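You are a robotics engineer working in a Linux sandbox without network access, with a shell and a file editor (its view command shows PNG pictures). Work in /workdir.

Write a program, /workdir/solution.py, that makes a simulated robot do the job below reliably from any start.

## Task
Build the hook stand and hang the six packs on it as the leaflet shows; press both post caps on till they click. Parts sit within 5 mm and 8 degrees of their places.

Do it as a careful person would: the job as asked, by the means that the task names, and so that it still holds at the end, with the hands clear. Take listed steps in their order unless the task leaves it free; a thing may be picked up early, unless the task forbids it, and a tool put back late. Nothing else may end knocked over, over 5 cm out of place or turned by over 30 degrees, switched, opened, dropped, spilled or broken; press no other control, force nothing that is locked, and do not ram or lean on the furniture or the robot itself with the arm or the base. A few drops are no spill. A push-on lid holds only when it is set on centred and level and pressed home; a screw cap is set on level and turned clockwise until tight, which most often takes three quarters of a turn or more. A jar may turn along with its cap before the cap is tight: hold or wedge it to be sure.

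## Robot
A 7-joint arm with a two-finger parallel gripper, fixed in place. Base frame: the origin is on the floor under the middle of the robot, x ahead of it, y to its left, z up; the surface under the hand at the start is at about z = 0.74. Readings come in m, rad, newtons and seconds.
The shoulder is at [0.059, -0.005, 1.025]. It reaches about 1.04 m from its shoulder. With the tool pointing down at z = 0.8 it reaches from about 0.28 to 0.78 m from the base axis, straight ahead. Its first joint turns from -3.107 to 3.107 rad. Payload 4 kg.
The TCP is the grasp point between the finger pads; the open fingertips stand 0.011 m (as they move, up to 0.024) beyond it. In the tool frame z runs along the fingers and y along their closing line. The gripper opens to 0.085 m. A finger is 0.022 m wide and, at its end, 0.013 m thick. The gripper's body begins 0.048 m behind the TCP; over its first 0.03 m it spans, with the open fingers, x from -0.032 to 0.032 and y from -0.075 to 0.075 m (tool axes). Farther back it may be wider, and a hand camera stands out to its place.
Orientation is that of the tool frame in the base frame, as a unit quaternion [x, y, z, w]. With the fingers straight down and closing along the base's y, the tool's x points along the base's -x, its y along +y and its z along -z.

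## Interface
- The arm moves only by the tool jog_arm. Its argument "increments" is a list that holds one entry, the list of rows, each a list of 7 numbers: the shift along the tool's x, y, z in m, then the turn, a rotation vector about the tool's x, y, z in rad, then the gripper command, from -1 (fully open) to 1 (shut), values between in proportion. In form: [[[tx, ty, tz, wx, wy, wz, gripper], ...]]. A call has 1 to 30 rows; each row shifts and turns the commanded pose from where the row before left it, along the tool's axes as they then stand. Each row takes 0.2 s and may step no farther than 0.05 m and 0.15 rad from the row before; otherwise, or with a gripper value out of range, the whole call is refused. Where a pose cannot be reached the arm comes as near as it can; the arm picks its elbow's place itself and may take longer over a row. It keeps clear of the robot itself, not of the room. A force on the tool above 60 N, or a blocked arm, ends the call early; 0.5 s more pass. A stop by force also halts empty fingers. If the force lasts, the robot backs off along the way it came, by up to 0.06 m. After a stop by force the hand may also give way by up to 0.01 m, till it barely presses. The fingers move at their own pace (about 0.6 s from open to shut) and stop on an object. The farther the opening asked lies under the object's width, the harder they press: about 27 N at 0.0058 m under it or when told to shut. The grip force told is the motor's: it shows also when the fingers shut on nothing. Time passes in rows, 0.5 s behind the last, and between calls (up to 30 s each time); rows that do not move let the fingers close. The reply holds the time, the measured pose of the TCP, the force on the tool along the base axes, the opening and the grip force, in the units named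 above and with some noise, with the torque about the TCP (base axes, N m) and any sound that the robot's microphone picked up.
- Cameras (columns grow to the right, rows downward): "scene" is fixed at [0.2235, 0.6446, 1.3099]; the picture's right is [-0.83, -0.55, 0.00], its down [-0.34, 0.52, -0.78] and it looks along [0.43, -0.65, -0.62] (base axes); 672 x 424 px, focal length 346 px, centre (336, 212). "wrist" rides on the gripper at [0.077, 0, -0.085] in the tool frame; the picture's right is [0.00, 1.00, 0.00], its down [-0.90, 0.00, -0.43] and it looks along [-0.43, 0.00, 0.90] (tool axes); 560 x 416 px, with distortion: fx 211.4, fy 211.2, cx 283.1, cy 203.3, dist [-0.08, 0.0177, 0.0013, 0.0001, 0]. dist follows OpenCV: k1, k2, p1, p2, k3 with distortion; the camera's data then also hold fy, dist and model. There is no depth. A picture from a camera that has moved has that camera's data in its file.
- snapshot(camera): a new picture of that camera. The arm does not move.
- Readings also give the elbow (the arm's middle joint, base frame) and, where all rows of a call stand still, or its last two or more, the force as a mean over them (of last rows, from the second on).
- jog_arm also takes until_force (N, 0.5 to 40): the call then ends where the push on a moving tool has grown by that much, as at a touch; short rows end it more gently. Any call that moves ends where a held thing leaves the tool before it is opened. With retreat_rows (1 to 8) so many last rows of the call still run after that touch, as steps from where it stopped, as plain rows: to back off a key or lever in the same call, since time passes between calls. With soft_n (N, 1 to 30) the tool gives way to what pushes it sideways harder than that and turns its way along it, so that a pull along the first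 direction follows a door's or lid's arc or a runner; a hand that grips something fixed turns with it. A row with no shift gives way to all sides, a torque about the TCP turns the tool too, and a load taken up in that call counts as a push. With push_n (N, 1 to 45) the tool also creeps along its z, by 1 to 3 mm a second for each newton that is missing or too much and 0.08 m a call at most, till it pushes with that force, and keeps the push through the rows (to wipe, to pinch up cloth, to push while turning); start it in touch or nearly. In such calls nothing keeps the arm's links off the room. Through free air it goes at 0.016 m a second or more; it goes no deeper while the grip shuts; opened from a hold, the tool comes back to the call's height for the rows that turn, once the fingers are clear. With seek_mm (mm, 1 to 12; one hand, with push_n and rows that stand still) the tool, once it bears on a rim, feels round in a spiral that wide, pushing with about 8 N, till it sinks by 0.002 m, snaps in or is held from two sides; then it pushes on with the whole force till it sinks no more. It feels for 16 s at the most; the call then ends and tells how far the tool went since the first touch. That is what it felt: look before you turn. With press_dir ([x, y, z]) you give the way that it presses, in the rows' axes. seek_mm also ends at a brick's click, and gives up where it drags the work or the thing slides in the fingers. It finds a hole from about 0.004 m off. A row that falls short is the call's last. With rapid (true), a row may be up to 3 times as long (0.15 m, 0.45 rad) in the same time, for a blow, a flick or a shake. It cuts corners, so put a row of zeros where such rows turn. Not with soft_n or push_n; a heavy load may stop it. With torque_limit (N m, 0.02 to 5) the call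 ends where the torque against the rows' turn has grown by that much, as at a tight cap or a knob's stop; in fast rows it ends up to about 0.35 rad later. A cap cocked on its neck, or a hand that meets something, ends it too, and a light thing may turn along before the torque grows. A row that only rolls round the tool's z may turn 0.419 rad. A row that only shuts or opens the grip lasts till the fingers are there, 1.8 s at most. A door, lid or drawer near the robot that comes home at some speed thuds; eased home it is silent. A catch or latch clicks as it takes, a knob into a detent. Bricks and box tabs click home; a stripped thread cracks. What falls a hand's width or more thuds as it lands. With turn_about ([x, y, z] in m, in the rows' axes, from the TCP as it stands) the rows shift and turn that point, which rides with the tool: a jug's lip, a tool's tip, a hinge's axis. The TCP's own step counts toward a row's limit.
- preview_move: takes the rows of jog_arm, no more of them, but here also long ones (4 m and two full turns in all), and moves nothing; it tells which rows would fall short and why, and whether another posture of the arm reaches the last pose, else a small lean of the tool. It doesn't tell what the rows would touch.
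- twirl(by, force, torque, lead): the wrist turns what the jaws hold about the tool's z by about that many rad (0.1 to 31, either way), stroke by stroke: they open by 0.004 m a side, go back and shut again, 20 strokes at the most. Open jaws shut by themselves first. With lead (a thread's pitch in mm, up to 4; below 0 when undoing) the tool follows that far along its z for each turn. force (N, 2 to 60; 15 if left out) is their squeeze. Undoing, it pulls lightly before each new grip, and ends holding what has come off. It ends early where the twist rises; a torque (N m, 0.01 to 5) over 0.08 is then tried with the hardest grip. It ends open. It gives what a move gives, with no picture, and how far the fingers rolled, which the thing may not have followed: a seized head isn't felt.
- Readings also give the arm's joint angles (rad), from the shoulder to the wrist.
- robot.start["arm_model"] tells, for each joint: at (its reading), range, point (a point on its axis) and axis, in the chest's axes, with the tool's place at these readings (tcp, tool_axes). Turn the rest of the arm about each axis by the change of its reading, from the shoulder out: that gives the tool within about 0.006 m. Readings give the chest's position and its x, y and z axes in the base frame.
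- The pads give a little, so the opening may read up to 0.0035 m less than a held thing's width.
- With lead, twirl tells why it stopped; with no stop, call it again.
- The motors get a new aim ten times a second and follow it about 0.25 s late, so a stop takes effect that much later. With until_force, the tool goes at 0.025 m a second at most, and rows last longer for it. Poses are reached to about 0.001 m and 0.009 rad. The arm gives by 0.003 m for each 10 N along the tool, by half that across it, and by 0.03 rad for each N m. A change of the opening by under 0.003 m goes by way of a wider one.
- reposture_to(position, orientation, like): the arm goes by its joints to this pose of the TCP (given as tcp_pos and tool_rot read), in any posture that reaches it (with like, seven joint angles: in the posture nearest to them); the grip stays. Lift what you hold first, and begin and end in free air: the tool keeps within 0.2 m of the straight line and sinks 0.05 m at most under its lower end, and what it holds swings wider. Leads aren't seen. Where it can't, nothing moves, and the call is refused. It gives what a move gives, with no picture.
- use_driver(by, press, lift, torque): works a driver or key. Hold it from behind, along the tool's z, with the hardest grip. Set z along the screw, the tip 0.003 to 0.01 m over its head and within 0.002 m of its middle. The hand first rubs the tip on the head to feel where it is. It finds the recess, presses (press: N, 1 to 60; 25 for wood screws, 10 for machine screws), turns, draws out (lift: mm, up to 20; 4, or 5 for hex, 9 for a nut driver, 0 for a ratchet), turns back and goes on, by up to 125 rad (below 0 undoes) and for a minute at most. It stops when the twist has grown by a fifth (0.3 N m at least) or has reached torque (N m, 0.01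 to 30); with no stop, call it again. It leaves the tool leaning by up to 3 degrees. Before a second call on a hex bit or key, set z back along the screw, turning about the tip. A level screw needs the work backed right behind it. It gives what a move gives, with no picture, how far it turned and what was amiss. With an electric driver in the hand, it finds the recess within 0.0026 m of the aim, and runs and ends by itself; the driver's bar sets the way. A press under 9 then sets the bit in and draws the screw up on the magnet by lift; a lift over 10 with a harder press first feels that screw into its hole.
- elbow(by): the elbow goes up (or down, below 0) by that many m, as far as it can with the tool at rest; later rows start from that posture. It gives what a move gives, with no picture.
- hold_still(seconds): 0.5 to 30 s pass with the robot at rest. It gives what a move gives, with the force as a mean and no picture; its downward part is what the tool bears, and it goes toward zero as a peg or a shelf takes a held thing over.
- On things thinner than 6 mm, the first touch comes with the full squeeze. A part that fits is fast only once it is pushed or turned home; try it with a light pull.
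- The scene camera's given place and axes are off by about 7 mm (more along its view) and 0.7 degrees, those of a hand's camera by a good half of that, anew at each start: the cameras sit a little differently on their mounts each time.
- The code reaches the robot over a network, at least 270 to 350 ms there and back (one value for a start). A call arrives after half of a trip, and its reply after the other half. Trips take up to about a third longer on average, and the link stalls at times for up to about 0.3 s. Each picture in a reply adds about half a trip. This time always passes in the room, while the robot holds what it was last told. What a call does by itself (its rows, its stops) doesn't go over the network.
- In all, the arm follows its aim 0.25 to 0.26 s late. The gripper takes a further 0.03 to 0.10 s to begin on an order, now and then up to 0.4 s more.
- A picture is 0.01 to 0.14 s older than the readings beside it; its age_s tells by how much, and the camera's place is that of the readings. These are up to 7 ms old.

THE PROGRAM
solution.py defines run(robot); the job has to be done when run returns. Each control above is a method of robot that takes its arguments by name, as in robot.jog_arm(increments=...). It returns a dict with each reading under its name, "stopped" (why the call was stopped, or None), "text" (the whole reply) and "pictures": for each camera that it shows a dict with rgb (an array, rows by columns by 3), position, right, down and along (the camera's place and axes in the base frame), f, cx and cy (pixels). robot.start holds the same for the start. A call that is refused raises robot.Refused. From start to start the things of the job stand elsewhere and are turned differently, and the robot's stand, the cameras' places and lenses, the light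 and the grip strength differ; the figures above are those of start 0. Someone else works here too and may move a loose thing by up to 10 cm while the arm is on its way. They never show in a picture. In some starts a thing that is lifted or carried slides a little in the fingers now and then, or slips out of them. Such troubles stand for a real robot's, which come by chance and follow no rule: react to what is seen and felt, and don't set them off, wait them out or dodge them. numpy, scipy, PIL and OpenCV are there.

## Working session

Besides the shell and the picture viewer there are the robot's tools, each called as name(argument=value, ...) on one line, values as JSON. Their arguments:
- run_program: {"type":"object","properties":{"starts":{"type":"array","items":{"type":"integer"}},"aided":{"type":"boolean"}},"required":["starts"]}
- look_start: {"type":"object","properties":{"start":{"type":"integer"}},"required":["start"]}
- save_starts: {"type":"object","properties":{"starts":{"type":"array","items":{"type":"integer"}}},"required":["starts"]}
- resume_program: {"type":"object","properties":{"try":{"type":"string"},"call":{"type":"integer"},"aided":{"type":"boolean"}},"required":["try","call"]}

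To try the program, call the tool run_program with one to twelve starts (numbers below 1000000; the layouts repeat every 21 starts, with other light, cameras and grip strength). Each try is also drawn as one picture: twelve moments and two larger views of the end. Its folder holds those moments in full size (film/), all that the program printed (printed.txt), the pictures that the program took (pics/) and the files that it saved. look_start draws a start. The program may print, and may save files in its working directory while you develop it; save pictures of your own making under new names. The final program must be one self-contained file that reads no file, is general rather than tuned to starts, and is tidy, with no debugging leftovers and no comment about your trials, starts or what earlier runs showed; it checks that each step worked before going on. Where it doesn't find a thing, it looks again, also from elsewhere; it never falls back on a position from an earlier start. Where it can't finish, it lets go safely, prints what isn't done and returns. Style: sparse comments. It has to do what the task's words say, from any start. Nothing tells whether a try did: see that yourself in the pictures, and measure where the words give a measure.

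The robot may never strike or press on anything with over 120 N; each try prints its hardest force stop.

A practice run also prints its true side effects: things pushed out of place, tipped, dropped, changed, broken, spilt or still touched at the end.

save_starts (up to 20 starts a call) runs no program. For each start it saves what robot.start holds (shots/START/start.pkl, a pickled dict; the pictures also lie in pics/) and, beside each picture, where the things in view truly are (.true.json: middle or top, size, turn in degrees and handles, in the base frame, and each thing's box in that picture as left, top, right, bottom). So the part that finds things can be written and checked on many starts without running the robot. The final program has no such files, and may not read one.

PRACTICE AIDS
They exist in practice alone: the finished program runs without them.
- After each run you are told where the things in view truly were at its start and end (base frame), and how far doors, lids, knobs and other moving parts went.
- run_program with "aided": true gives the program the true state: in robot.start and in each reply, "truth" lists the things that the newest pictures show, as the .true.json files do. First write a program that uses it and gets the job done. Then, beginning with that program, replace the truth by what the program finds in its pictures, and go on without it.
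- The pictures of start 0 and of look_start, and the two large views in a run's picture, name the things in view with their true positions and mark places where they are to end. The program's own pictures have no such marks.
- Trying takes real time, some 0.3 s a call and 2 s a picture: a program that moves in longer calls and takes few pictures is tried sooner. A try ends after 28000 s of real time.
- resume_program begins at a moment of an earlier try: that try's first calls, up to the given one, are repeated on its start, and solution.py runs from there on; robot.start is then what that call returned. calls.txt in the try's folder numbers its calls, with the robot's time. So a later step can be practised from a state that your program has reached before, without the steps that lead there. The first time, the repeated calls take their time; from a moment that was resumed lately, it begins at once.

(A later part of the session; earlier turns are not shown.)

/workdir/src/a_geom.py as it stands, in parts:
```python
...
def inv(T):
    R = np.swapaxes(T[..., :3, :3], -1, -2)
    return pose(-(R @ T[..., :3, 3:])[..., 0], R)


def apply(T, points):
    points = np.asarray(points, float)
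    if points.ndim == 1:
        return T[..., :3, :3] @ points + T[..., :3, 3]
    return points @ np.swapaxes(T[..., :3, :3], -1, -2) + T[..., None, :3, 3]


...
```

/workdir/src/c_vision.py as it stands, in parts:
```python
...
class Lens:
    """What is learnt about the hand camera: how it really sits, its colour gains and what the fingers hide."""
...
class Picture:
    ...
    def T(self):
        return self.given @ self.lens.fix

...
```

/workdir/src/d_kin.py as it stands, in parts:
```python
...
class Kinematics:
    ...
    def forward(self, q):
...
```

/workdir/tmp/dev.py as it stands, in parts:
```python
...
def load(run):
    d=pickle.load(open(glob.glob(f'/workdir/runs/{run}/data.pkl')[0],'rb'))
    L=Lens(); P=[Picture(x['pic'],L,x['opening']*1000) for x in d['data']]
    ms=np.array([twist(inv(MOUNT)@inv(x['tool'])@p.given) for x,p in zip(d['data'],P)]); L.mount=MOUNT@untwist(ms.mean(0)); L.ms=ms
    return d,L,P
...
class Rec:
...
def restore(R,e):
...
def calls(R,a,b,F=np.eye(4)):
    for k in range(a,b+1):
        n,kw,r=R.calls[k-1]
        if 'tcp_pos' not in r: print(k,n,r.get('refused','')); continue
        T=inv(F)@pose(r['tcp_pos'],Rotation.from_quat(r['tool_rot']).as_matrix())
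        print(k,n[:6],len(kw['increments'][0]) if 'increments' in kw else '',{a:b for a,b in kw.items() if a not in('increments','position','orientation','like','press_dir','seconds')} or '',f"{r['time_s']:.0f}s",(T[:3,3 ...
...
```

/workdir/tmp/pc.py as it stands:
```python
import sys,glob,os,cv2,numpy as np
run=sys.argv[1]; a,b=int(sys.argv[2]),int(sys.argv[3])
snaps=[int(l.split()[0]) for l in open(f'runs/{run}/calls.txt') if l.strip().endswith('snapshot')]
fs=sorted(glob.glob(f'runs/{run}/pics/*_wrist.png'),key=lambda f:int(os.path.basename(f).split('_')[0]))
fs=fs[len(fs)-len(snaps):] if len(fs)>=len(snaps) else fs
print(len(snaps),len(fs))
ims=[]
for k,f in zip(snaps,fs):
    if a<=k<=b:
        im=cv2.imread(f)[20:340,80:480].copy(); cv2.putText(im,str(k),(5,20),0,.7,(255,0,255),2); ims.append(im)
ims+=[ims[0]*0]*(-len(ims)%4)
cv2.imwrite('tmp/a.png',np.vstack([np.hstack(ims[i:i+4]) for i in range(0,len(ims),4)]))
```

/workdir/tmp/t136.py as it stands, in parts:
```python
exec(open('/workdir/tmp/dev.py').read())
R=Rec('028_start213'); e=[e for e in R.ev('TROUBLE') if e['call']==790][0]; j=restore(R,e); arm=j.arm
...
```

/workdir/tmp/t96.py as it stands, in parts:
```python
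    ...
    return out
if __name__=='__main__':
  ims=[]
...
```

run_program(starts=[214,215,216,217,218,219,220,221,222,223,224,225], aided=false)

```text
start 214: the program ran to its end; ended at 1483 s after 688 calls; force stops 0; side effects: none; picture: runs/029_start214/film.png
truly, at the start (base frame, m): hook stand base middle [0.53, 0.125, 0.763], turned -90.0 degrees; notched bar middle [0.494, -0.101, 0.763], turned 1.0 degrees; stand post middle [0.536, -0.232, 0.845], turned -89.0 degrees; stand post middle [0.616, -0.232, 0.845], turned -89.0 degrees; display hook middle [0.521, 0.355, 0.766], turned -99.0 degrees; rim block pack middle [0.479, 0.54, 0.797], turned 32.0 degrees; rim block pack middle [0.633, 0.541, 0.797], turned -99.0 degrees; display hook middle [0.461, 0.449, 0.766], turned 175.0 degrees; drain powder pack middle [0.305, 0.357, 0.794], turned -180.0 degrees; drain powder pack middle [0.741, 0.43, 0.789], turned -88.0 degrees; display hook middle [0.627, 0.177, 0.758], turned 0.0 degrees; camphor tablet pack middle [0.364, 0.241, 0.789], turned 17.0 degrees; camphor tablet pack middle [0.343, 0.574, 0.789], turned 176.0 degrees; header sign middle [0.495, -0.166, 0.801], turned 1.0 degrees; post cap middle [0.389, 0.117, 0.75], turned 109.0 degrees; post cap middle [0.418, -0.012, 0.75], turned 9.0 degrees
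truly, at the end (base frame, m): hook stand base middle [0.53, 0.125, 0.763], turned -90.0 degrees; notched bar middle [0.565, 0.126, 0.912], turned 90.0 degrees; stand post middle [0.567, 0.253, 0.845], turned -3.0 degrees; stand post middle [0.567, -0.003, 0.845], turned -91.0 degrees; display hook middle [0.516, 0.206, 0.916], turned -90.0 degrees; rim block pack middle [0.535, 0.205, 0.865], turned -90.0 degrees; rim block pack middle [0.501, 0.205, 0.863], turned -90.0 degrees; display hook middle [0.516, 0.126, 0.916], turned -90.0 degrees; drain powder pack middle [0.536, 0.126, 0.865], turned 90.0 degrees; drain powder pack middle [0.502, 0.126, 0.863], turned -91.0 degrees; display hook middle [0.516, 0.046, 0.916], turned -90.0 degrees; camphor tablet pack middle [0.501, 0.046, 0.863], turned -89.0 degrees; camphor tablet pack middle [0.535, 0.046, 0.865], turned 90.0 degrees; header sign middle [0.562, 0.125, 0.948], turned 90.0 degrees; post cap middle [0.564, 0.254, 0.941], turned 88.0 degrees; post cap middle [0.564, -0.002, 0.941], turned 1.0 degrees

start 215: the program ran to its end; ended at 1633 s after 759 calls; force stops 0; side effects: none; picture: runs/029_start215/film.png
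truly, at the start (base frame, m): hook stand base middle [0.328, 0.421, 0.763], turned -137.0 degrees; notched bar middle [0.461, 0.368, 0.755], turned 51.0 degrees; stand post middle [0.631, 0.218, 0.845], turned -51.0 degrees; stand post middle [0.693, 0.269, 0.845], turned -51.0 degrees; display hook middle [0.132, 0.865, 0.758], turned 135.0 degrees; rim block pack middle [0.192, 0.499, 0.789], turned -144.0 degrees; rim block pack middle [0.179, 0.636, 0.797], turned -6.0 degrees; display hook middle [0.467, 0.587, 0.758], turned 76.0 degrees; drain powder pack middle [0.244, 0.552, 0.789], turned 28.0 degrees; drain powder pack middle [0.324, 0.864, 0.789], turned 106.0 degrees; display hook middle [0.109, 0.702, 0.766], turned 27.0 degrees; camphor tablet pack middle [0.127, 0.465, 0.789], turned 25.0 degrees; camphor tablet pack middle [0.212, 0.69, 0.797], turned -61.0 degrees; header sign middle [0.558, 0.245, 0.801], turned 39.0 degrees; post cap middle [0.634, 0.4, 0.758], turned 164.0 degrees; post cap middle [0.491, 0.28, 0.758], turned -10.0 degrees
truly, at the end (base frame, m): hook stand base middle [0.328, 0.421, 0.763], turned -137.0 degrees; notched bar middle [0.353, 0.396, 0.912], turned 44.0 degrees; stand post middle [0.447, 0.482, 0.845], turned -48.0 degrees; stand post middle [0.261, 0.306, 0.845], turned -61.0 degrees; display hook middle [0.319, 0.43, 0.916], turned -136.0 degrees; rim block pack middle [0.367, 0.497, 0.863], turned -136.0 degrees; rim block pack middle [0.391, 0.473, 0.865], turned -137.0 degrees; display hook middle [0.378, 0.487, 0.916], turned -136.0 degrees; drain powder pack middle [0.331, 0.417, 0.865], turned 43.0 degrees; drain powder pack middle [0.308, 0.441, 0.863], turned -136.0 degrees; display hook middle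 [0.262, 0.376, 0.916], turned -136.0 degrees; camphor tablet pack middle [0.251, 0.388, 0.863], turned 44.0 degrees; camphor tablet pack middle [0.275, 0.363, 0.865], turned -137.0 degrees; header sign middle [0.35, 0.397, 0.948], turned 44.0 degrees; post cap middle [0.26, 0.307, 0.941], turned -162.0 degrees; post cap middle [0.445, 0.485, 0.941], turned 21.0 degrees
Setback at 311 s: the part has moved.

start 216: the program ran to its end; ended at 1892 s after 858 calls; force stops 0; side effects: none; picture: runs/029_start216/film.png
truly, at the start (base frame, m): hook stand base middle [0.377, 0.461, 0.763], turned -46.0 degrees; notched bar middle [0.481, 0.276, 0.763], turned 45.0 degrees; stand post middle [0.602, 0.211, 0.845], turned -45.0 degrees; stand post middle [0.659, 0.267, 0.845], turned -45.0 degrees; display hook middle [0.101, 0.739, 0.766], turned 91.0 degrees; rim block pack middle [0.235, 0.617, 0.797], turned -101.0 degrees; rim block pack middle [0.192, 0.685, 0.797], turned -68.0 degrees; display hook middle [0.202, 0.816, 0.75], turned -56.0 degrees; drain powder pack middle [0.271, 0.29, 0.789], turned 129.0 degrees; drain powder pack middle [0.261, 0.391, 0.789], turned 88.0 degrees; display hook middle [0.54, 0.461, 0.758], turned 57.0 degrees; camphor tablet pack middle [0.163, 0.363, 0.789], turned 53.0 degrees; camphor tablet pack middle [0.12, 0.433, 0.789], turned 14.0 degrees; header sign middle [0.527, 0.23, 0.801], turned 45.0 degrees; post cap middle [0.626, 0.109, 0.75], turned -13.0 degrees; post cap middle [0.46, 0.021, 0.75], turned -128.0 degrees
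truly, at the end (base frame, m): hook stand base middle [0.377, 0.461, 0.763], turned -46.0 degrees; notched bar middle [0.403, 0.485, 0.912], turned 134.0 degrees; stand post middle [0.493, 0.395, 0.845], turned -46.0 degrees; stand post middle [0.315, 0.579, 0.845], turned 29.0 degrees; display hook middle [0.313, 0.51, 0.916], turned -46.0 degrees; rim block pack middle [0.302, 0.499, 0.863], turned 134.0 degrees; rim block pack middle [0.326, 0.522, 0.865], turned -46.0 degrees; display hook middle [0.423, 0.395, 0.916], turned -46.0 degrees; drain powder pack middle [0.357, 0.442, 0.863], turned 134.0 degrees; drain powder pack middle [0.381, 0.465, 0.865], turned 134.0 degrees; display hook middle [0.368, 0.452, 0.916], turned -46.0 degrees; camphor tablet pack middle [0.437, 0.408, 0.865], turned -46.0 degrees; camphor tablet pack middle [0.412, 0.384, 0.863], turned -46.0 degrees; header sign middle [0.4, 0.485, 0.948], turned 134.0 degrees; post cap middle [0.314, 0.578, 0.941], turned -14.0 degrees; post cap middle [0.491, 0.393, 0.941], turned -125.0 degrees
Setback at 1578 s: the part left the fingers.

start 217: the program ran to its end; ended at 2726 s after 1126 calls; force stops 0; side effects: hook pack orange0 on the floor; picture: runs/029_start217/film.png
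truly, at the start (base frame, m): hook stand base middle [0.388, -0.265, 0.763], turned -133.0 degrees; notched bar middle [0.205, -0.41, 0.763], turned -45.0 degrees; stand post middle [0.14, -0.532, 0.845], turned -135.0 degrees; stand post middle [0.196, -0.588, 0.845], turned -135.0 degrees; display hook middle [0.547, -0.069, 0.766], turned 124.0 degrees; rim block pack middle [0.323, -0.03, 0.789], turned 89.0 degrees; rim block pack middle [0.478, 0.129, 0.789], turned 6.0 degrees; display hook middle [0.769, -0.096, 0.758], turned -39.0 degrees; drain powder pack middle [0.17, -0.183, 0.789], turned 118.0 degrees; drain powder pack middle [0.578, 0.17, 0.789], turned 110.0 degrees; display hook middle [0.599, -0.126, 0.766], turned 114.0 degrees; camphor tablet pack middle [0.339, -0.109, 0.789], turned 50.0 degrees; camphor tablet pack middle [0.58, -0.254, 0.793], turned 63.0 degrees; header sign middle [0.159, -0.456, 0.801], turned -45.0 degrees; post cap middle [-0.03, -0.442, 0.75], turned 86.0 degrees; post cap middle [0.133, -0.241, 0.75], turned 71.0 degrees
truly, at the end (base frame, m): hook stand base middle [0.388, -0.265, 0.763], turned -133.0 degrees; notched bar middle [0.416, -0.29, 0.912], turned 47.0 degrees; stand post middle [0.503, -0.197, 0.845], turned -44.0 degrees; stand post middle [0.33, -0.385, 0.845], turned -106.0 degrees; display hook middle [0.38, -0.258, 0.917], turned -133.0 degrees; rim block pack middle [0.421, -0.189, 0.864], turned -131.0 degrees; rim block pack middle [0.448, -0.212, 0.866], turned -132.0 degrees; display hook middle [0.327, -0.317, 0.917], turned -133.0 degrees; drain powder pack middle [0.395, -0.271, 0.866], turned 48.0 degrees; display hook middle [0.434, -0.2, 0.917], turned -133.0 degrees; camphor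 tablet pack middle [0.339, -0.109, 0.789], turned 50.0 degrees; camphor tablet pack middle [0.34, -0.329, 0.866], turned 48.0 degrees; header sign middle [0.159, -0.456, 0.801], turned -45.0 degrees; post cap middle [0.503, -0.196, 0.941], turned 130.0 degrees; post cap middle [0.329, -0.385, 0.941], turned 147.0 degrees; hook stand leaflet middle [0.57, -0.477, 0.873], turned -131.0 degrees
Setback at 1242 s: the part left the fingers.
Setback at 1968 s: a orange part is nowhere to be seen.
Setback at 2333 s: a orange part is nowhere to be seen.
Setback at 2715 s: a orange part is nowhere to be seen.
Stopped: a orange part is nowhere to be seen. Not done: the front orange pack, the front green pack, the header sign

start 218: the program ran to its end; ended at 1929 s after 882 calls; force stops 0; side effects: none; picture: runs/029_start218/film.png
truly, at the start (base frame, m): hook stand base middle [0.44, 0.121, 0.763], turned -67.0 degrees; notched bar middle [0.435, -0.095, 0.763], turned 0.0 degrees; stand post middle [0.475, -0.227, 0.845], turned -90.0 degrees; stand post middle [0.555, -0.227, 0.845], turned -90.0 degrees; display hook middle [0.592, 0.471, 0.765], turned 8.0 degrees; rim block pack middle [0.237, 0.207, 0.789], turned 97.0 degrees; rim block pack middle [0.687, 0.4, 0.789], turned 56.0 degrees; display hook middle [0.616, 0.163, 0.758], turned 5.0 degrees; drain powder pack middle [0.544, 0.538, 0.797], turned -90.0 degrees; drain powder pack middle [0.426, 0.433, 0.797], turned -69.0 degrees; display hook middle [0.401, 0.564, 0.758], turned -93.0 degrees; camphor tablet pack middle [0.475, 0.345, 0.797], turned 71.0 degrees; camphor tablet pack middle [0.28, 0.132, 0.789], turned -98.0 degrees; header sign middle [0.435, -0.16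, 0.801], turned 0.0 degrees; post cap middle [0.255, 0.006, 0.75], turned -48.0 degrees; post cap middle [0.345, -0.316, 0.75], turned 113.0 degrees
truly, at the end (base frame, m): hook stand base middle [0.44, 0.121, 0.763], turned -67.0 degrees; notched bar middle [0.473, 0.135, 0.912], turned 114.0 degrees; stand post middle [0.423, 0.253, 0.845], turned -7.0 degrees; stand post middle [0.526, 0.019, 0.845], turned -52.0 degrees; display hook middle [0.46, 0.043, 0.916], turned -66.0 degrees; rim block pack middle [0.414, 0.195, 0.865], turned -66.0 degrees; rim block pack middle [0.383, 0.182, 0.863], turned 114.0 degrees; display hook middle [0.428, 0.116, 0.916], turned -66.0 degrees; drain powder pack middle [0.415, 0.11, 0.863], turned -66.0 degrees; drain powder pack middle [0.446, 0.124, 0.865], turned -66.0 degrees; display hook middle [0.397, 0.188, 0.916], turned -66.0 degrees; camphor tablet pack middle [0.476, 0.05, 0.865], turned 114.0 degrees; camphor tablet pack middle [0.444, 0.036, 0.862], turned 113.0 degrees; header sign middle [0.47, 0.134, 0.948], turned 114.0 degrees; post cap middle [0.524, 0.018, 0.941], turned -111.0 degrees; post cap middle [0.42, 0.252, 0.941], turned -127.0 degrees
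Setback at 702 s: a pose is out of reach.
Setback at 780 s: the part is not held as it should be.
Setback at 1413 s: the part left the fingers.

start 219: the program ran to its end; ended at 1458 s after 701 calls; force stops 0; side effects: none; picture: runs/029_start219/film.png
truly, at the start (base frame, m): hook stand base middle [0.548, 0.154, 0.763], turned -91.0 degrees; notched bar middle [0.383, 0.149, 0.755], turned -110.0 degrees; stand post middle [0.511, -0.18, 0.845], turned -91.0 degrees; stand post middle [0.591, -0.182, 0.845], turned -91.0 degrees; display hook middle [0.685, 0.482, 0.758], turned -11.0 degrees; rim block pack middle [0.324, 0.331, 0.789], turned -99.0 degrees; rim block pack middle [0.539, 0.52, 0.797], turned 178.0 degrees; display hook middle [0.677, 0.634, 0.758], turned 164.0 degrees; drain powder pack middle [0.314, 0.631, 0.789], turned 132.0 degrees; drain powder pack middle [0.469, 0.471, 0.797], turned -48.0 degrees; display hook middle [0.571, 0.434, 0.766], turned 149.0 degrees; camphor tablet pack middle [0.391, 0.557, 0.797], turned -96.0 degrees; camphor tablet pack middle [0.29, 0.487, 0.789], turned 82.0 degrees; header sign middle [0.472, -0.112, 0.801], turned -1.0 degrees; post cap middle [0.735, -0.084, 0.75], turned -75.0 degrees; post cap middle [0.465, -0.172, 0.758], turned -21.0 degrees
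truly, at the end (base frame, m): hook stand base middle [0.548, 0.154, 0.763], turned -91.0 degrees; notched bar middle [0.584, 0.154, 0.912], turned -91.0 degrees; stand post middle [0.584, 0.026, 0.845], turned -80.0 degrees; stand post middle [0.589, 0.282, 0.845], turned -89.0 degrees; display hook middle [0.536, 0.155, 0.916], turned -91.0 degrees; rim block pack middle [0.556, 0.234, 0.865], turned -91.0 degrees; rim block pack middle [0.522, 0.234, 0.863], turned 89.0 degrees; display hook middle [0.535, 0.073, 0.916], turned -91.0 degrees; drain powder pack middle [0.555, 0.155, 0.865], turned 90.0 degrees; drain powder pack middle [0.521, 0.156, 0.863], turned -91.0 degrees; display hook middle [0.537, 0.234, 0.916], turned -91.0 degrees; camphor tablet pack middle [0.553, 0.073, 0.865], turned -91.0 degrees; camphor tablet pack middle [0.52, 0.074, 0.863], turned 89.0 degrees; header sign middle [0.581, 0.155, 0.948], turned 89.0 degrees; post cap middle [0.585, 0.282, 0.941], turned -41.0 degrees; post cap middle [0.582, 0.026, 0.941], turned 27.0 degrees

start 220: the program ran to its end; ended at 1440 s after 668 calls; force stops 0; side effects: none; picture: runs/029_start220/film.png
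truly, at the start (base frame, m): hook stand base middle [0.457, 0.009, 0.763], turned 95.0 degrees; notched bar middle [0.535, -0.195, 0.763], turned 0.0 degrees; stand post middle [0.575, -0.327, 0.845], turned -90.0 degrees; stand post middle [0.655, -0.327, 0.845], turned -90.0 degrees; display hook middle [0.434, 0.268, 0.761], turned -68.0 degrees; rim block pack middle [0.531, 0.374, 0.797], turned -97.0 degrees; rim block pack middle [0.646, 0.158, 0.789], turned 70.0 degrees; display hook middle [0.58, 0.319, 0.766], turned -1.0 degrees; drain powder pack middle [0.637, 0.02, 0.789], turned 113.0 degrees; drain powder pack middle [0.337, 0.303, 0.789], turned 96.0 degrees; display hook middle [0.739, 0.313, 0.758], turned -5.0 degrees; camphor tablet pack middle [0.56, 0.23, 0.797], turned 126.0 degrees; camphor tablet pack middle [0.355, 0.502, 0.789], turned -72.0 degrees; header sign middle [0.535, -0.26, 0.801], turned 0.0 degrees; post cap middle [0.651, -0.09, 0.75], turned -172.0 degrees; post cap middle [0.471, -0.401, 0.75], turned -148.0 degrees
truly, at the end (base frame, m): hook stand base middle [0.457, 0.009, 0.763], turned 95.0 degrees; notched bar middle [0.422, 0.006, 0.912], turned 95.0 degrees; stand post middle [0.431, -0.122, 0.845], turned -25.0 degrees; stand post middle [0.408, 0.133, 0.845], turned -104.0 degrees; display hook middle [0.463, 0.09, 0.916], turned 95.0 degrees; rim block pack middle [0.458, -0.071, 0.865], turned -85.0 degrees; rim block pack middle [0.493, -0.068, 0.863], turned 96.0 degrees; display hook middle [0.477, -0.07, 0.916], turned 95.0 degrees; drain powder pack middle [0.451, 0.008, 0.865], turned 95.0 degrees; drain powder pack middle [0.485, 0.012, 0.863], turned 95.0 degrees; display hook middle [0.47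, 0.01, 0.916], turned 95.0 degrees; camphor tablet pack middle [0.477, 0.091, 0.863], turned 95.0 degrees; camphor tablet pack middle [0.444, 0.088, 0.865], turned 95.0 degrees; header sign middle [0.424, 0.006, 0.948], turned 95.0 degrees; post cap middle [0.434, -0.121, 0.941], turned -175.0 degrees; post cap middle [0.411, 0.133, 0.941], turned -48.0 degrees

start 221: the program ran to its end; ended at 1581 s after 733 calls; force stops 0; side effects: none; picture: runs/029_start221/film.png
truly, at the start (base frame, m): hook stand base middle [0.605, 0.129, 0.763], turned -93.0 degrees; notched bar middle [0.559, -0.1, 0.763], turned -4.0 degrees; stand post middle [0.589, -0.235, 0.845], turned -94.0 degrees; stand post middle [0.669, -0.241, 0.845], turned -94.0 degrees; display hook middle [0.748, 0.54, 0.758], turned 75.0 degrees; rim block pack middle [0.466, 0.197, 0.789], turned -109.0 degrees; rim block pack middle [0.715, 0.346, 0.794], turned 3.0 degrees; display hook middle [0.713, 0.44, 0.762], turned -138.0 degrees; drain powder pack middle [0.627, 0.396, 0.797], turned 110.0 degrees; drain powder pack middle [0.351, 0.436, 0.789], turned 96.0 degrees; display hook middle [0.591, 0.477, 0.766], turned 71.0 degrees; camphor tablet pack middle [0.724, 0.615, 0.789], turned 24.0 degrees; camphor tablet pack middle [0.409, 0.176, 0.789], turned 99.0 degrees; header sign middle [0.554, -0.165, 0.801], turned -4.0 degrees; post cap middle [0.378, 0.087, 0.75], turned 20.0 degrees; post cap middle [0.436, -0.322, 0.75], turned 16.0 degrees
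truly, at the end (base frame, m): hook stand base middle [0.605, 0.129, 0.763], turned -93.0 degrees; notched bar middle [0.64, 0.128, 0.912], turned 87.0 degrees; stand post middle [0.65, 0.255, 0.845], turned -9.0 degrees; stand post middle [0.635, 0.0, 0.845], turned -93.0 degrees; display hook middle [0.592, 0.131, 0.916], turned -93.0 degrees; rim block pack middle [0.615, 0.21, 0.865], turned -93.0 degrees; rim block pack middle [0.583, 0.212, 0.863], turned -93.0 degrees; display hook middle [0.587, 0.05, 0.916], turned -93.0 degrees; drain powder pack middle [0.61, 0.13, 0.865], turned 87.0 degrees; drain powder pack middle [0.577, 0.132, 0.863], turned 86.0 degrees; display hook middle [0.597, 0.211, 0.916], turned -93.0 degrees; camphor tablet pack middle [0.573, 0.051, 0.863], turned -93.0 degrees; camphor tablet pack middle [0.606, 0.049, 0.865], turned 87.0 degrees; header sign middle [0.638, 0.129, 0.948], turned 87.0 degrees; post cap middle [0.632, 0.0, 0.941], turned -63.0 degrees; post cap middle [0.647, 0.255, 0.941], turned 119.0 degrees

start 222: the program ran to its end; ended at 1421 s after 669 calls; force stops 0; side effects: none; picture: runs/029_start222/film.png
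truly, at the start (base frame, m): hook stand base middle [0.519, 0.065, 0.763], turned -77.0 degrees; notched bar middle [0.435, -0.145, 0.763], turned 0.0 degrees; stand post middle [0.475, -0.277, 0.845], turned -90.0 degrees; stand post middle [0.555, -0.277, 0.845], turned -90.0 degrees; display hook middle [0.536, 0.471, 0.766], turned 122.0 degrees; rim block pack middle [0.358, 0.1, 0.789], turned 12.0 degrees; rim block pack middle [0.289, 0.535, 0.789], turned -177.0 degrees; display hook middle [0.249, 0.45, 0.758], turned -174.0 degrees; drain powder pack middle [0.275, 0.041, 0.789], turned 121.0 degrees; drain powder pack middle [0.329, 0.162, 0.789], turned 110.0 degrees; display hook middle [0.662, 0.384, 0.758], turned 72.0 degrees; camphor tablet pack middle [0.347, 0.444, 0.797], turned 86.0 degrees; camphor tablet pack middle [0.422, 0.317, 0.797], turned -157.0 degrees; header sign middle [0.435, -0.21, 0.801], turned 0.0 degrees; post cap middle [0.68, -0.217, 0.75], turned -158.0 degrees; post cap middle [0.295, -0.08, 0.75], turned -35.0 degrees
truly, at the end (base frame, m): hook stand base middle [0.519, 0.065, 0.763], turned -77.0 degrees; notched bar middle [0.554, 0.073, 0.912], turned 103.0 degrees; stand post middle [0.585, -0.051, 0.845], turned -78.0 degrees; stand post middle [0.526, 0.199, 0.845], turned -60.0 degrees; display hook middle [0.489, 0.14, 0.916], turned -77.0 degrees; rim block pack middle [0.473, 0.137, 0.863], turned -76.0 degrees; rim block pack middle [0.505, 0.144, 0.865], turned 103.0 degrees; display hook middle [0.507, 0.063, 0.916], turned -77.0 degrees; drain powder pack middle [0.491, 0.06, 0.863], turned 103.0 degrees; drain powder pack middle [0.525, 0.068, 0.865], turned -77.0 degrees; display hook middle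 [0.525, -0.015, 0.916], turned -77.0 degrees; camphor tablet pack middle [0.51, -0.019, 0.863], turned 103.0 degrees; camphor tablet pack middle [0.542, -0.011, 0.865], turned 103.0 degrees; header sign middle [0.551, 0.073, 0.948], turned 103.0 degrees; post cap middle [0.524, 0.198, 0.941], turned -85.0 degrees; post cap middle [0.582, -0.051, 0.941], turned -76.0 degrees

start 223: the program ran to its end; ended at 1809 s after 824 calls; force stops 0; side effects: none; picture: runs/029_start223/film.png
truly, at the start (base frame, m): hook stand base middle [0.505, 0.18, 0.763], turned -88.0 degrees; notched bar middle [0.463, -0.022, 0.763], turned 174.0 degrees; stand post middle [0.484, -0.178, 0.845], turned -89.0 degrees; stand post middle [0.564, -0.178, 0.845], turned -89.0 degrees; display hook middle [0.288, 0.296, 0.746], turned -77.0 degrees; rim block pack middle [0.42, 0.613, 0.793], turned 134.0 degrees; rim block pack middle [0.705, 0.425, 0.789], turned -158.0 degrees; display hook middle [0.502, 0.547, 0.766], turned -113.0 degrees; drain powder pack middle [0.251, 0.451, 0.789], turned 89.0 degrees; drain powder pack middle [0.696, 0.536, 0.789], turned -50.0 degrees; display hook middle [0.283, 0.192, 0.758], turned -99.0 degrees; camphor tablet pack middle [0.525, 0.476, 0.797], turned 119.0 degrees; camphor tablet pack middle [0.365, 0.088, 0.789], turned 114.0 degrees; header sign middle [0.444, -0.112, 0.801], turned 1.0 degrees; post cap middle [0.464, -0.254, 0.75], turned -147.0 degrees; post cap middle [0.365, -0.212, 0.758], turned -154.0 degrees
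truly, at the end (base frame, m): hook stand base middle [0.505, 0.18, 0.763], turned -88.0 degrees; notched bar middle [0.54, 0.181, 0.912], turned -87.0 degrees; stand post middle [0.548, 0.053, 0.845], turned -43.0 degrees; stand post middle [0.537, 0.309, 0.845], turned -88.0 degrees; display hook middle [0.492, 0.179, 0.916], turned -87.0 degrees; rim block pack middle [0.507, 0.259, 0.865], turned 93.0 degrees; rim block pack middle [0.475, 0.258, 0.863], turned 92.0 degrees; display hook middle [0.496, 0.099, 0.916], turned -87.0 degrees; drain powder pack middle [0.512, 0.179, 0.865], turned 93.0 degrees; drain powder pack middle [0.479, 0.178, 0.863], turned -87.0 degrees; display hook middle [0.489, 0.259, 0.916], turned -87.0 degrees; camphor tablet pack middle [0.514, 0.099, 0.865], turned 92.0 degrees; camphor tablet pack middle [0.481, 0.098, 0.863], turned -88.0 degrees; header sign middle [0.537, 0.18, 0.948], turned 93.0 degrees; post cap middle [0.534, 0.309, 0.941], turned -97.0 degrees; post cap middle [0.546, 0.053, 0.941], turned -76.0 degrees
Setback at 873 s: the part is not held as it should be.

start 224: the program ran to its end; ended at 1897 s after 876 calls; force stops 0; side effects: none; picture: runs/029_start224/film.png
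truly, at the start (base frame, m): hook stand base middle [0.555, 0.056, 0.763], turned 164.0 degrees; notched bar middle [0.529, -0.358, 0.755], turned 169.0 degrees; stand post middle [0.588, -0.275, 0.845], turned -90.0 degrees; stand post middle [0.668, -0.275, 0.845], turned -90.0 degrees; display hook middle [0.566, 0.247, 0.75], turned 32.0 degrees; rim block pack middle [0.444, 0.383, 0.797], turned 83.0 degrees; rim block pack middle [0.529, 0.352, 0.797], turned 174.0 degrees; display hook middle [0.717, 0.374, 0.762], turned -58.0 degrees; drain powder pack middle [0.396, 0.551, 0.789], turned 168.0 degrees; drain powder pack middle [0.348, 0.393, 0.789], turned -2.0 degrees; display hook middle [0.455, 0.306, 0.762], turned 82.0 degrees; camphor tablet pack middle [0.749, 0.516, 0.75], turned -69.0 degrees; camphor tablet pack middle [0.355, 0.291, 0.789], turned 98.0 degrees; header sign middle [0.548, -0.208, 0.801], turned 0.0 degrees; post cap middle [0.359, -0.12, 0.75], turned 2.0 degrees; post cap middle [0.572, -0.165, 0.758], turned 72.0 degrees
truly, at the end (base frame, m): hook stand base middle [0.555, 0.056, 0.763], turned 164.0 degrees; notched bar middle [0.545, 0.021, 0.912], turned 163.0 degrees; stand post middle [0.421, 0.056, 0.845], turned -104.0 degrees; stand post middle [0.667, -0.017, 0.845], turned -59.0 degrees; display hook middle [0.559, 0.068, 0.916], turned 163.0 degrees; rim block pack middle [0.63, 0.027, 0.865], turned -16.0 degrees; rim block pack middle [0.639, 0.06, 0.863], turned 164.0 degrees; display hook middle [0.483, 0.09, 0.916], turned 163.0 degrees; drain powder pack middle [0.563, 0.083, 0.863], turned 164.0 degrees; drain powder pack middle [0.554, 0.05, 0.865], turned -17.0 degrees; display hook middle [0.635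, 0.045, 0.916], turned 163.0 degrees; camphor tablet pack middle [0.487, 0.106, 0.863], turned 164.0 degrees; camphor tablet pack middle [0.478, 0.073, 0.865], turned 164.0 degrees; header sign middle [0.546, 0.024, 0.948], turned -17.0 degrees; post cap middle [0.423, 0.059, 0.941], turned 1.0 degrees; post cap middle [0.668, -0.015, 0.941], turned 106.0 degrees
Setback at 611 s: the part has moved.

start 225: the program ran to its end; ended at 1548 s after 712 calls; force stops 0; side effects: none; picture: runs/029_start225/film.png
truly, at the start (base frame, m): hook stand base middle [0.615, 0.187, 0.763], turned -98.0 degrees; notched bar middle [0.385, -0.034, 0.763], turned 101.0 degrees; stand post middle [0.575, -0.177, 0.845], turned -90.0 degrees; stand post middle [0.655, -0.177, 0.845], turned -90.0 degrees; display hook middle [0.749, 0.467, 0.758], turned 173.0 degrees; rim block pack middle [0.543, 0.424, 0.797], turned -157.0 degrees; rim block pack middle [0.439, 0.637, 0.779], turned -25.0 degrees; display hook middle [0.777, 0.566, 0.758], turned 55.0 degrees; drain powder pack middle [0.477, 0.171, 0.789], turned 6.0 degrees; drain powder pack middle [0.319, 0.431, 0.75], turned 31.0 degrees; display hook middle [0.583, 0.545, 0.766], turned 105.0 degrees; camphor tablet pack middle [0.613, 0.394, 0.797], turned -67.0 degrees; camphor tablet pack middle [0.437, 0.26, 0.789], turned -93.0 degrees; header sign middle [0.535, -0.11, 0.801], turned 0.0 degrees; post cap middle [0.715, -0.128, 0.75], turned 146.0 degrees; post cap middle [0.531, -0.184, 0.758], turned -92.0 degrees
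truly, at the end (base frame, m): hook stand base middle [0.615, 0.187, 0.763], turned -98.0 degrees; notched bar middle [0.651, 0.182, 0.912], turned 82.0 degrees; stand post middle [0.636, 0.055, 0.845], turned -83.0 degrees; stand post middle [0.67, 0.309, 0.845], turned -23.0 degrees; display hook middle [0.614, 0.267, 0.916], turned -98.0 degrees; rim block pack middle [0.631, 0.265, 0.865], turned -97.0 degrees; rim block pack middle [0.599, 0.269, 0.863], turned -97.0 degrees; display hook middle [0.593, 0.109, 0.916], turned -98.0 degrees; drain powder pack middle [0.623, 0.185, 0.865], turned 83.0 degrees; drain powder pack middle [0.59, 0.189, 0.863], turned -98.0 degrees; display hook middle [0.603, 0.188, 0.916], turned -98.0 degrees; camphor tablet pack middle [0.61, 0.107, 0.865], turned -98.0 degrees; camphor tablet pack middle [0.577, 0.111, 0.863], turned -97.0 degrees; header sign middle [0.648, 0.183, 0.948], turned 82.0 degrees; post cap middle [0.634, 0.055, 0.941], turned 176.0 degrees; post cap middle [0.668, 0.309, 0.941], turned 72.0 degrees
Setback at 723 s: the part cannot be put there as it is held.
```

```bash
cd /workdir; awk '$2>1195 && $2<1262' runs/029_start217/calls.txt | tr '\n' ';'; a=$(awk '$2>1185 {print $1; exit}' runs/029_start217/calls.txt); b=$(awk '$2>1275 {print $1; exit}' runs/029_start217/calls.txt); python3 tmp/pc.py 029_start217 $a $b
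```

```text
536 1196.0 s reposture_to;537 1198.9 s reposture_to;538 1200.2 s hold_still;539 1200.5 s snapshot;540 1202.6 s reposture_to;541 1209.9 s reposture_to;542 1211.2 s hold_still;543 1211.6 s snapshot;544 1214.5 s jog_arm;545 1223.1 s reposture_to;546 1224.6 s reposture_to;547 1225.9 s hold_still;548 1226.3 s snapshot;549 1227.6 s jog_arm;550 1230.3 s jog_arm;551 1232.1 s jog_arm;552 1234.7 s jog_arm;553 1238.5 s reposture_to;554 1242.5 s reposture_to;555 1243.8 s hold_still;556 1245.5 s jog_arm;557 1249.7 s reposture_to;558 1251.0 s hold_still;559 1251.3 s snapshot;560 1255.7 s reposture_to;561 1257.0 s hold_still;562 1257.3 s snapshot;563 1261.3 s reposture_to;255 255
```

View /workdir/tmp/a.png

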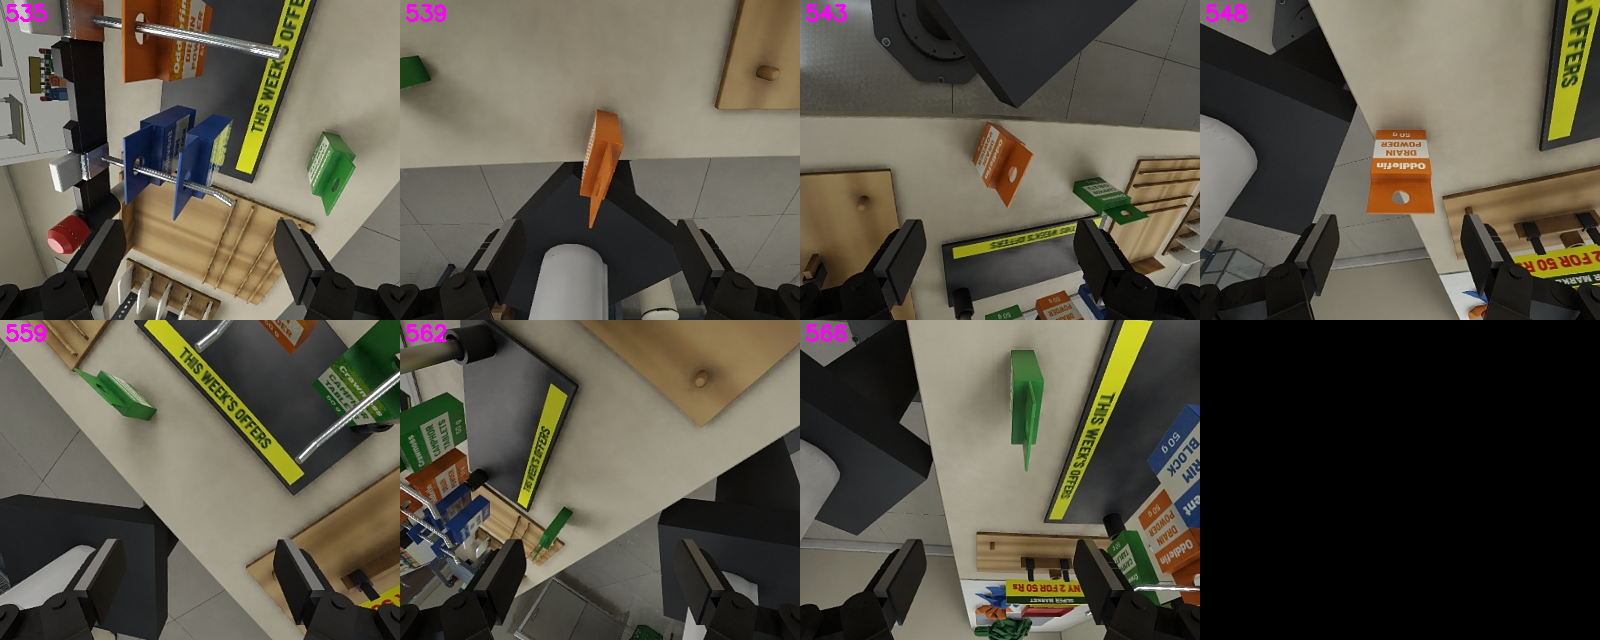

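```bash
cd /workdir && cat > tmp/t137.py <<'E'
exec(open('/workdir/tmp/dev.py').read())
out=[]
for run in sorted(os.path.basename(p) for p in glob.glob('/workdir/runs/02[78]_start*')):
    try:
        R=Rec.__new__(Rec); R.d=pickle.loads(b''.join(open(f,'rb').read() for f in sorted(glob.glob(f'/workdir/runs/{run}/rec*.p[ak]*')))); R.calls,R.events=R.d['calls'],R.d['events']
    except Exception: continue
    for i,e in enumerate(R.events):
        if e['what']!='grip': continue
        nxt=[x for x in R.events[i+1:] if x['what'] in('in hand','TROUBLE','STAGED','grip')]
        if not nxt or nxt[0]['what']!='in hand' or nxt[0]['load'] is None: continue
        n=nxt[0]; ks=[k for k in range(e['call'],n['call']) if R.calls[k][0]=='reposture_to' and 'joint angles' in R.calls[k][2]]
        if not ks: continue
        prev=[c[2] for c in R.calls[:ks[0]] if 'joint angles' in c[2]][-1]
        qs=[prev['joint angles']]+[R.calls[k][2]['joint angles'] for k in ks]; ts=[prev['time_s']]+[R.calls[k][2]['time_s'] for k in ks]
        out.append(dict(run=run,e={k:v for k,v in n.items()},qs=np.array(qs),ts=np.array(ts),op=prev['opening']*1000,start={k:v for k,v in R.d['start'].items() if k not in('pictures','truth')}))
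pickle.dump(out,open('/workdir/tmp/carries.pkl','wb')); print(len(out))
E
cat > tmp/t138.py <<'E'
exec(open('/workdir/tmp/dev.py').read())
C=pickle.load(open('/workdir/tmp/carries.pkl','rb'))
def job(c):
    class R: d=dict(start=c['start']); L=Lens(); calls=[(0,0,dict(opening=c['op']/1000))]
    j=restore(R,c['e']); j.arm.q=c['qs'][0]; j.arm.T=j.arm.kin.forward(j.arm.q[None])[0][0]; return j
def track(j,qs):
    q=np.concatenate([a+np.linspace(0,1,20)[:,None]*(b-a) for a,b in zip(qs,qs[1:])]); T=j.arm.kin.forward(q)[0]
    p=apply(inv(j.tray),apply(T@j.arm.load[1],j.arm.load[0].centre))*1000
    w=np.repeat([1.2+2.2*np.abs(b-a).max() for a,b in zip(qs,qs[1:])],20)/20
    return p,w
def risk(p):
    from scipy.stats import norm
    s=12+0.2*p[:,2]; return norm.cdf(-(p[:,0]+213)/s)+norm.cdf(-(p[:,1]+790)/s)
if __name__=='__main__':
    rows=[]
    for k,c in enumerate(C):
        j=job(c); p,w=track(j,c['qs']); rows.append((k,(risk(p)*w).sum()/w.sum(),p[0],p[-1],p[:,0].min(),p[:,2].max(),len(c['qs'])-1,c['ts'][-1]-c['ts'][0],j.held.kind.name))
    r=np.array([x[1] for x in rows]); print(len(r),'mean risk',r.mean().round(4),'share of top 10%',np.sort(r)[-len(r)//10:].sum()/r.sum())
    for x in sorted(rows,key=lambda x:-x[1])[:16]: print(x[0],C[x[0]]['run'][4:],x[8],round(x[1],2),x[2].round(),x[3].round(),'minu',round(x[4]),'maxz',round(x[5]),'legs',x[6],round(x[7]),'s')
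E
export OMP_NUM_THREADS=1 OPENBLAS_NUM_THREADS=1; python3 tmp/t137.py; time python3 tmp/t138.py
```

```text
410
410 mean risk 0.0142 share of top 10% 0.5667795306374002
269 start206 green 0.24 [-189.  -28.   95.] [-129. -149.  132.] minu -213 maxz 315 legs 2 10 s
394 start213 cap 0.23 [-229. -558.   56.] [  76. -448.  226.] minu -229 maxz 276 legs 3 9 s
52 start197 blue 0.14 [-200. -220.   93.] [-116. -271.  135.] minu -200 maxz 274 legs 3 14 s
155 start203 orange 0.13 [-188.   15.   95.] [  48. -230.  135.] minu -211 maxz 184 legs 3 6 s
201 start198 green 0.13 [-195.    7.   94.] [ -37. -402.  133.] minu -218 maxz 254 legs 3 10 s
92 start200 orange 0.12 [-183.    9.   95.] [ -28. -292.  131.] minu -208 maxz 182 legs 3 7 s
3 start195 cap 0.11 [-195. -683.   55.] [  95. -187.  225.] minu -204 maxz 446 legs 3 8 s
220 start204 orange 0.1 [-213.  -47.   55.] [ -15. -278.  133.] minu -213 maxz 239 legs 3 20 s
134 start202 orange 0.1 [-183.  -26.   95.] [ -29. -302.  131.] minu -196 maxz 180 legs 3 7 s
156 start203 green 0.1 [-181.  -87.   94.] [ -31. -205.  131.] minu -193 maxz 183 legs 3 7 s
177 start211 green 0.09 [-178.  129.   96.] [ -66. -392.  133.] minu -209 maxz 253 legs 3 10 s
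300 start208 hook 0.09 [-106.  -10.   76.] [  63. -229.  220.] minu -176 maxz 361 legs 2 6 s
334 start209 blue 0.09 [-179.   14.  100.] [ -12. -207.  134.] minu -192 maxz 185 legs 3 7 s
37 start196 orange 0.09 [-185. -387.   94.] [ -20. -741.   98.] minu -185 maxz 375 legs 3 10 s
314 start208 orange 0.09 [  22. -740.   70.] [ -40. -741.   97.] minu -117 maxz 316 legs 3 13 s
242 start205 orange 0.08 [-178.   33.   95.] [ -61. -296.  133.] minu -189 maxz 183 legs 3 8 s
real	0m3.306s
user	0m3.131s
sys	0m0.096s
```

```bash
cd /workdir; cmp solution.py tmp/final_v2.py && echo same; wc -l src/*.py solution.py; ls runs | tail -15
```

```text
same
    94 src/a_geom.py
   196 src/b_models.py
   333 src/c_vision.py
   390 src/c_x_find.py
    91 src/d_kin.py
    75 src/e_world.py
   252 src/f_arm.py
   102 src/g_grips.py
   341 src/h_job.py
   753 src/i_work.py
  2596 solution.py
  5223 total
028_start210
028_start212
028_start213
029_start214
029_start215
029_start216
029_start217
029_start218
029_start219
029_start220
029_start221
029_start222
029_start223
029_start224
029_start225
```

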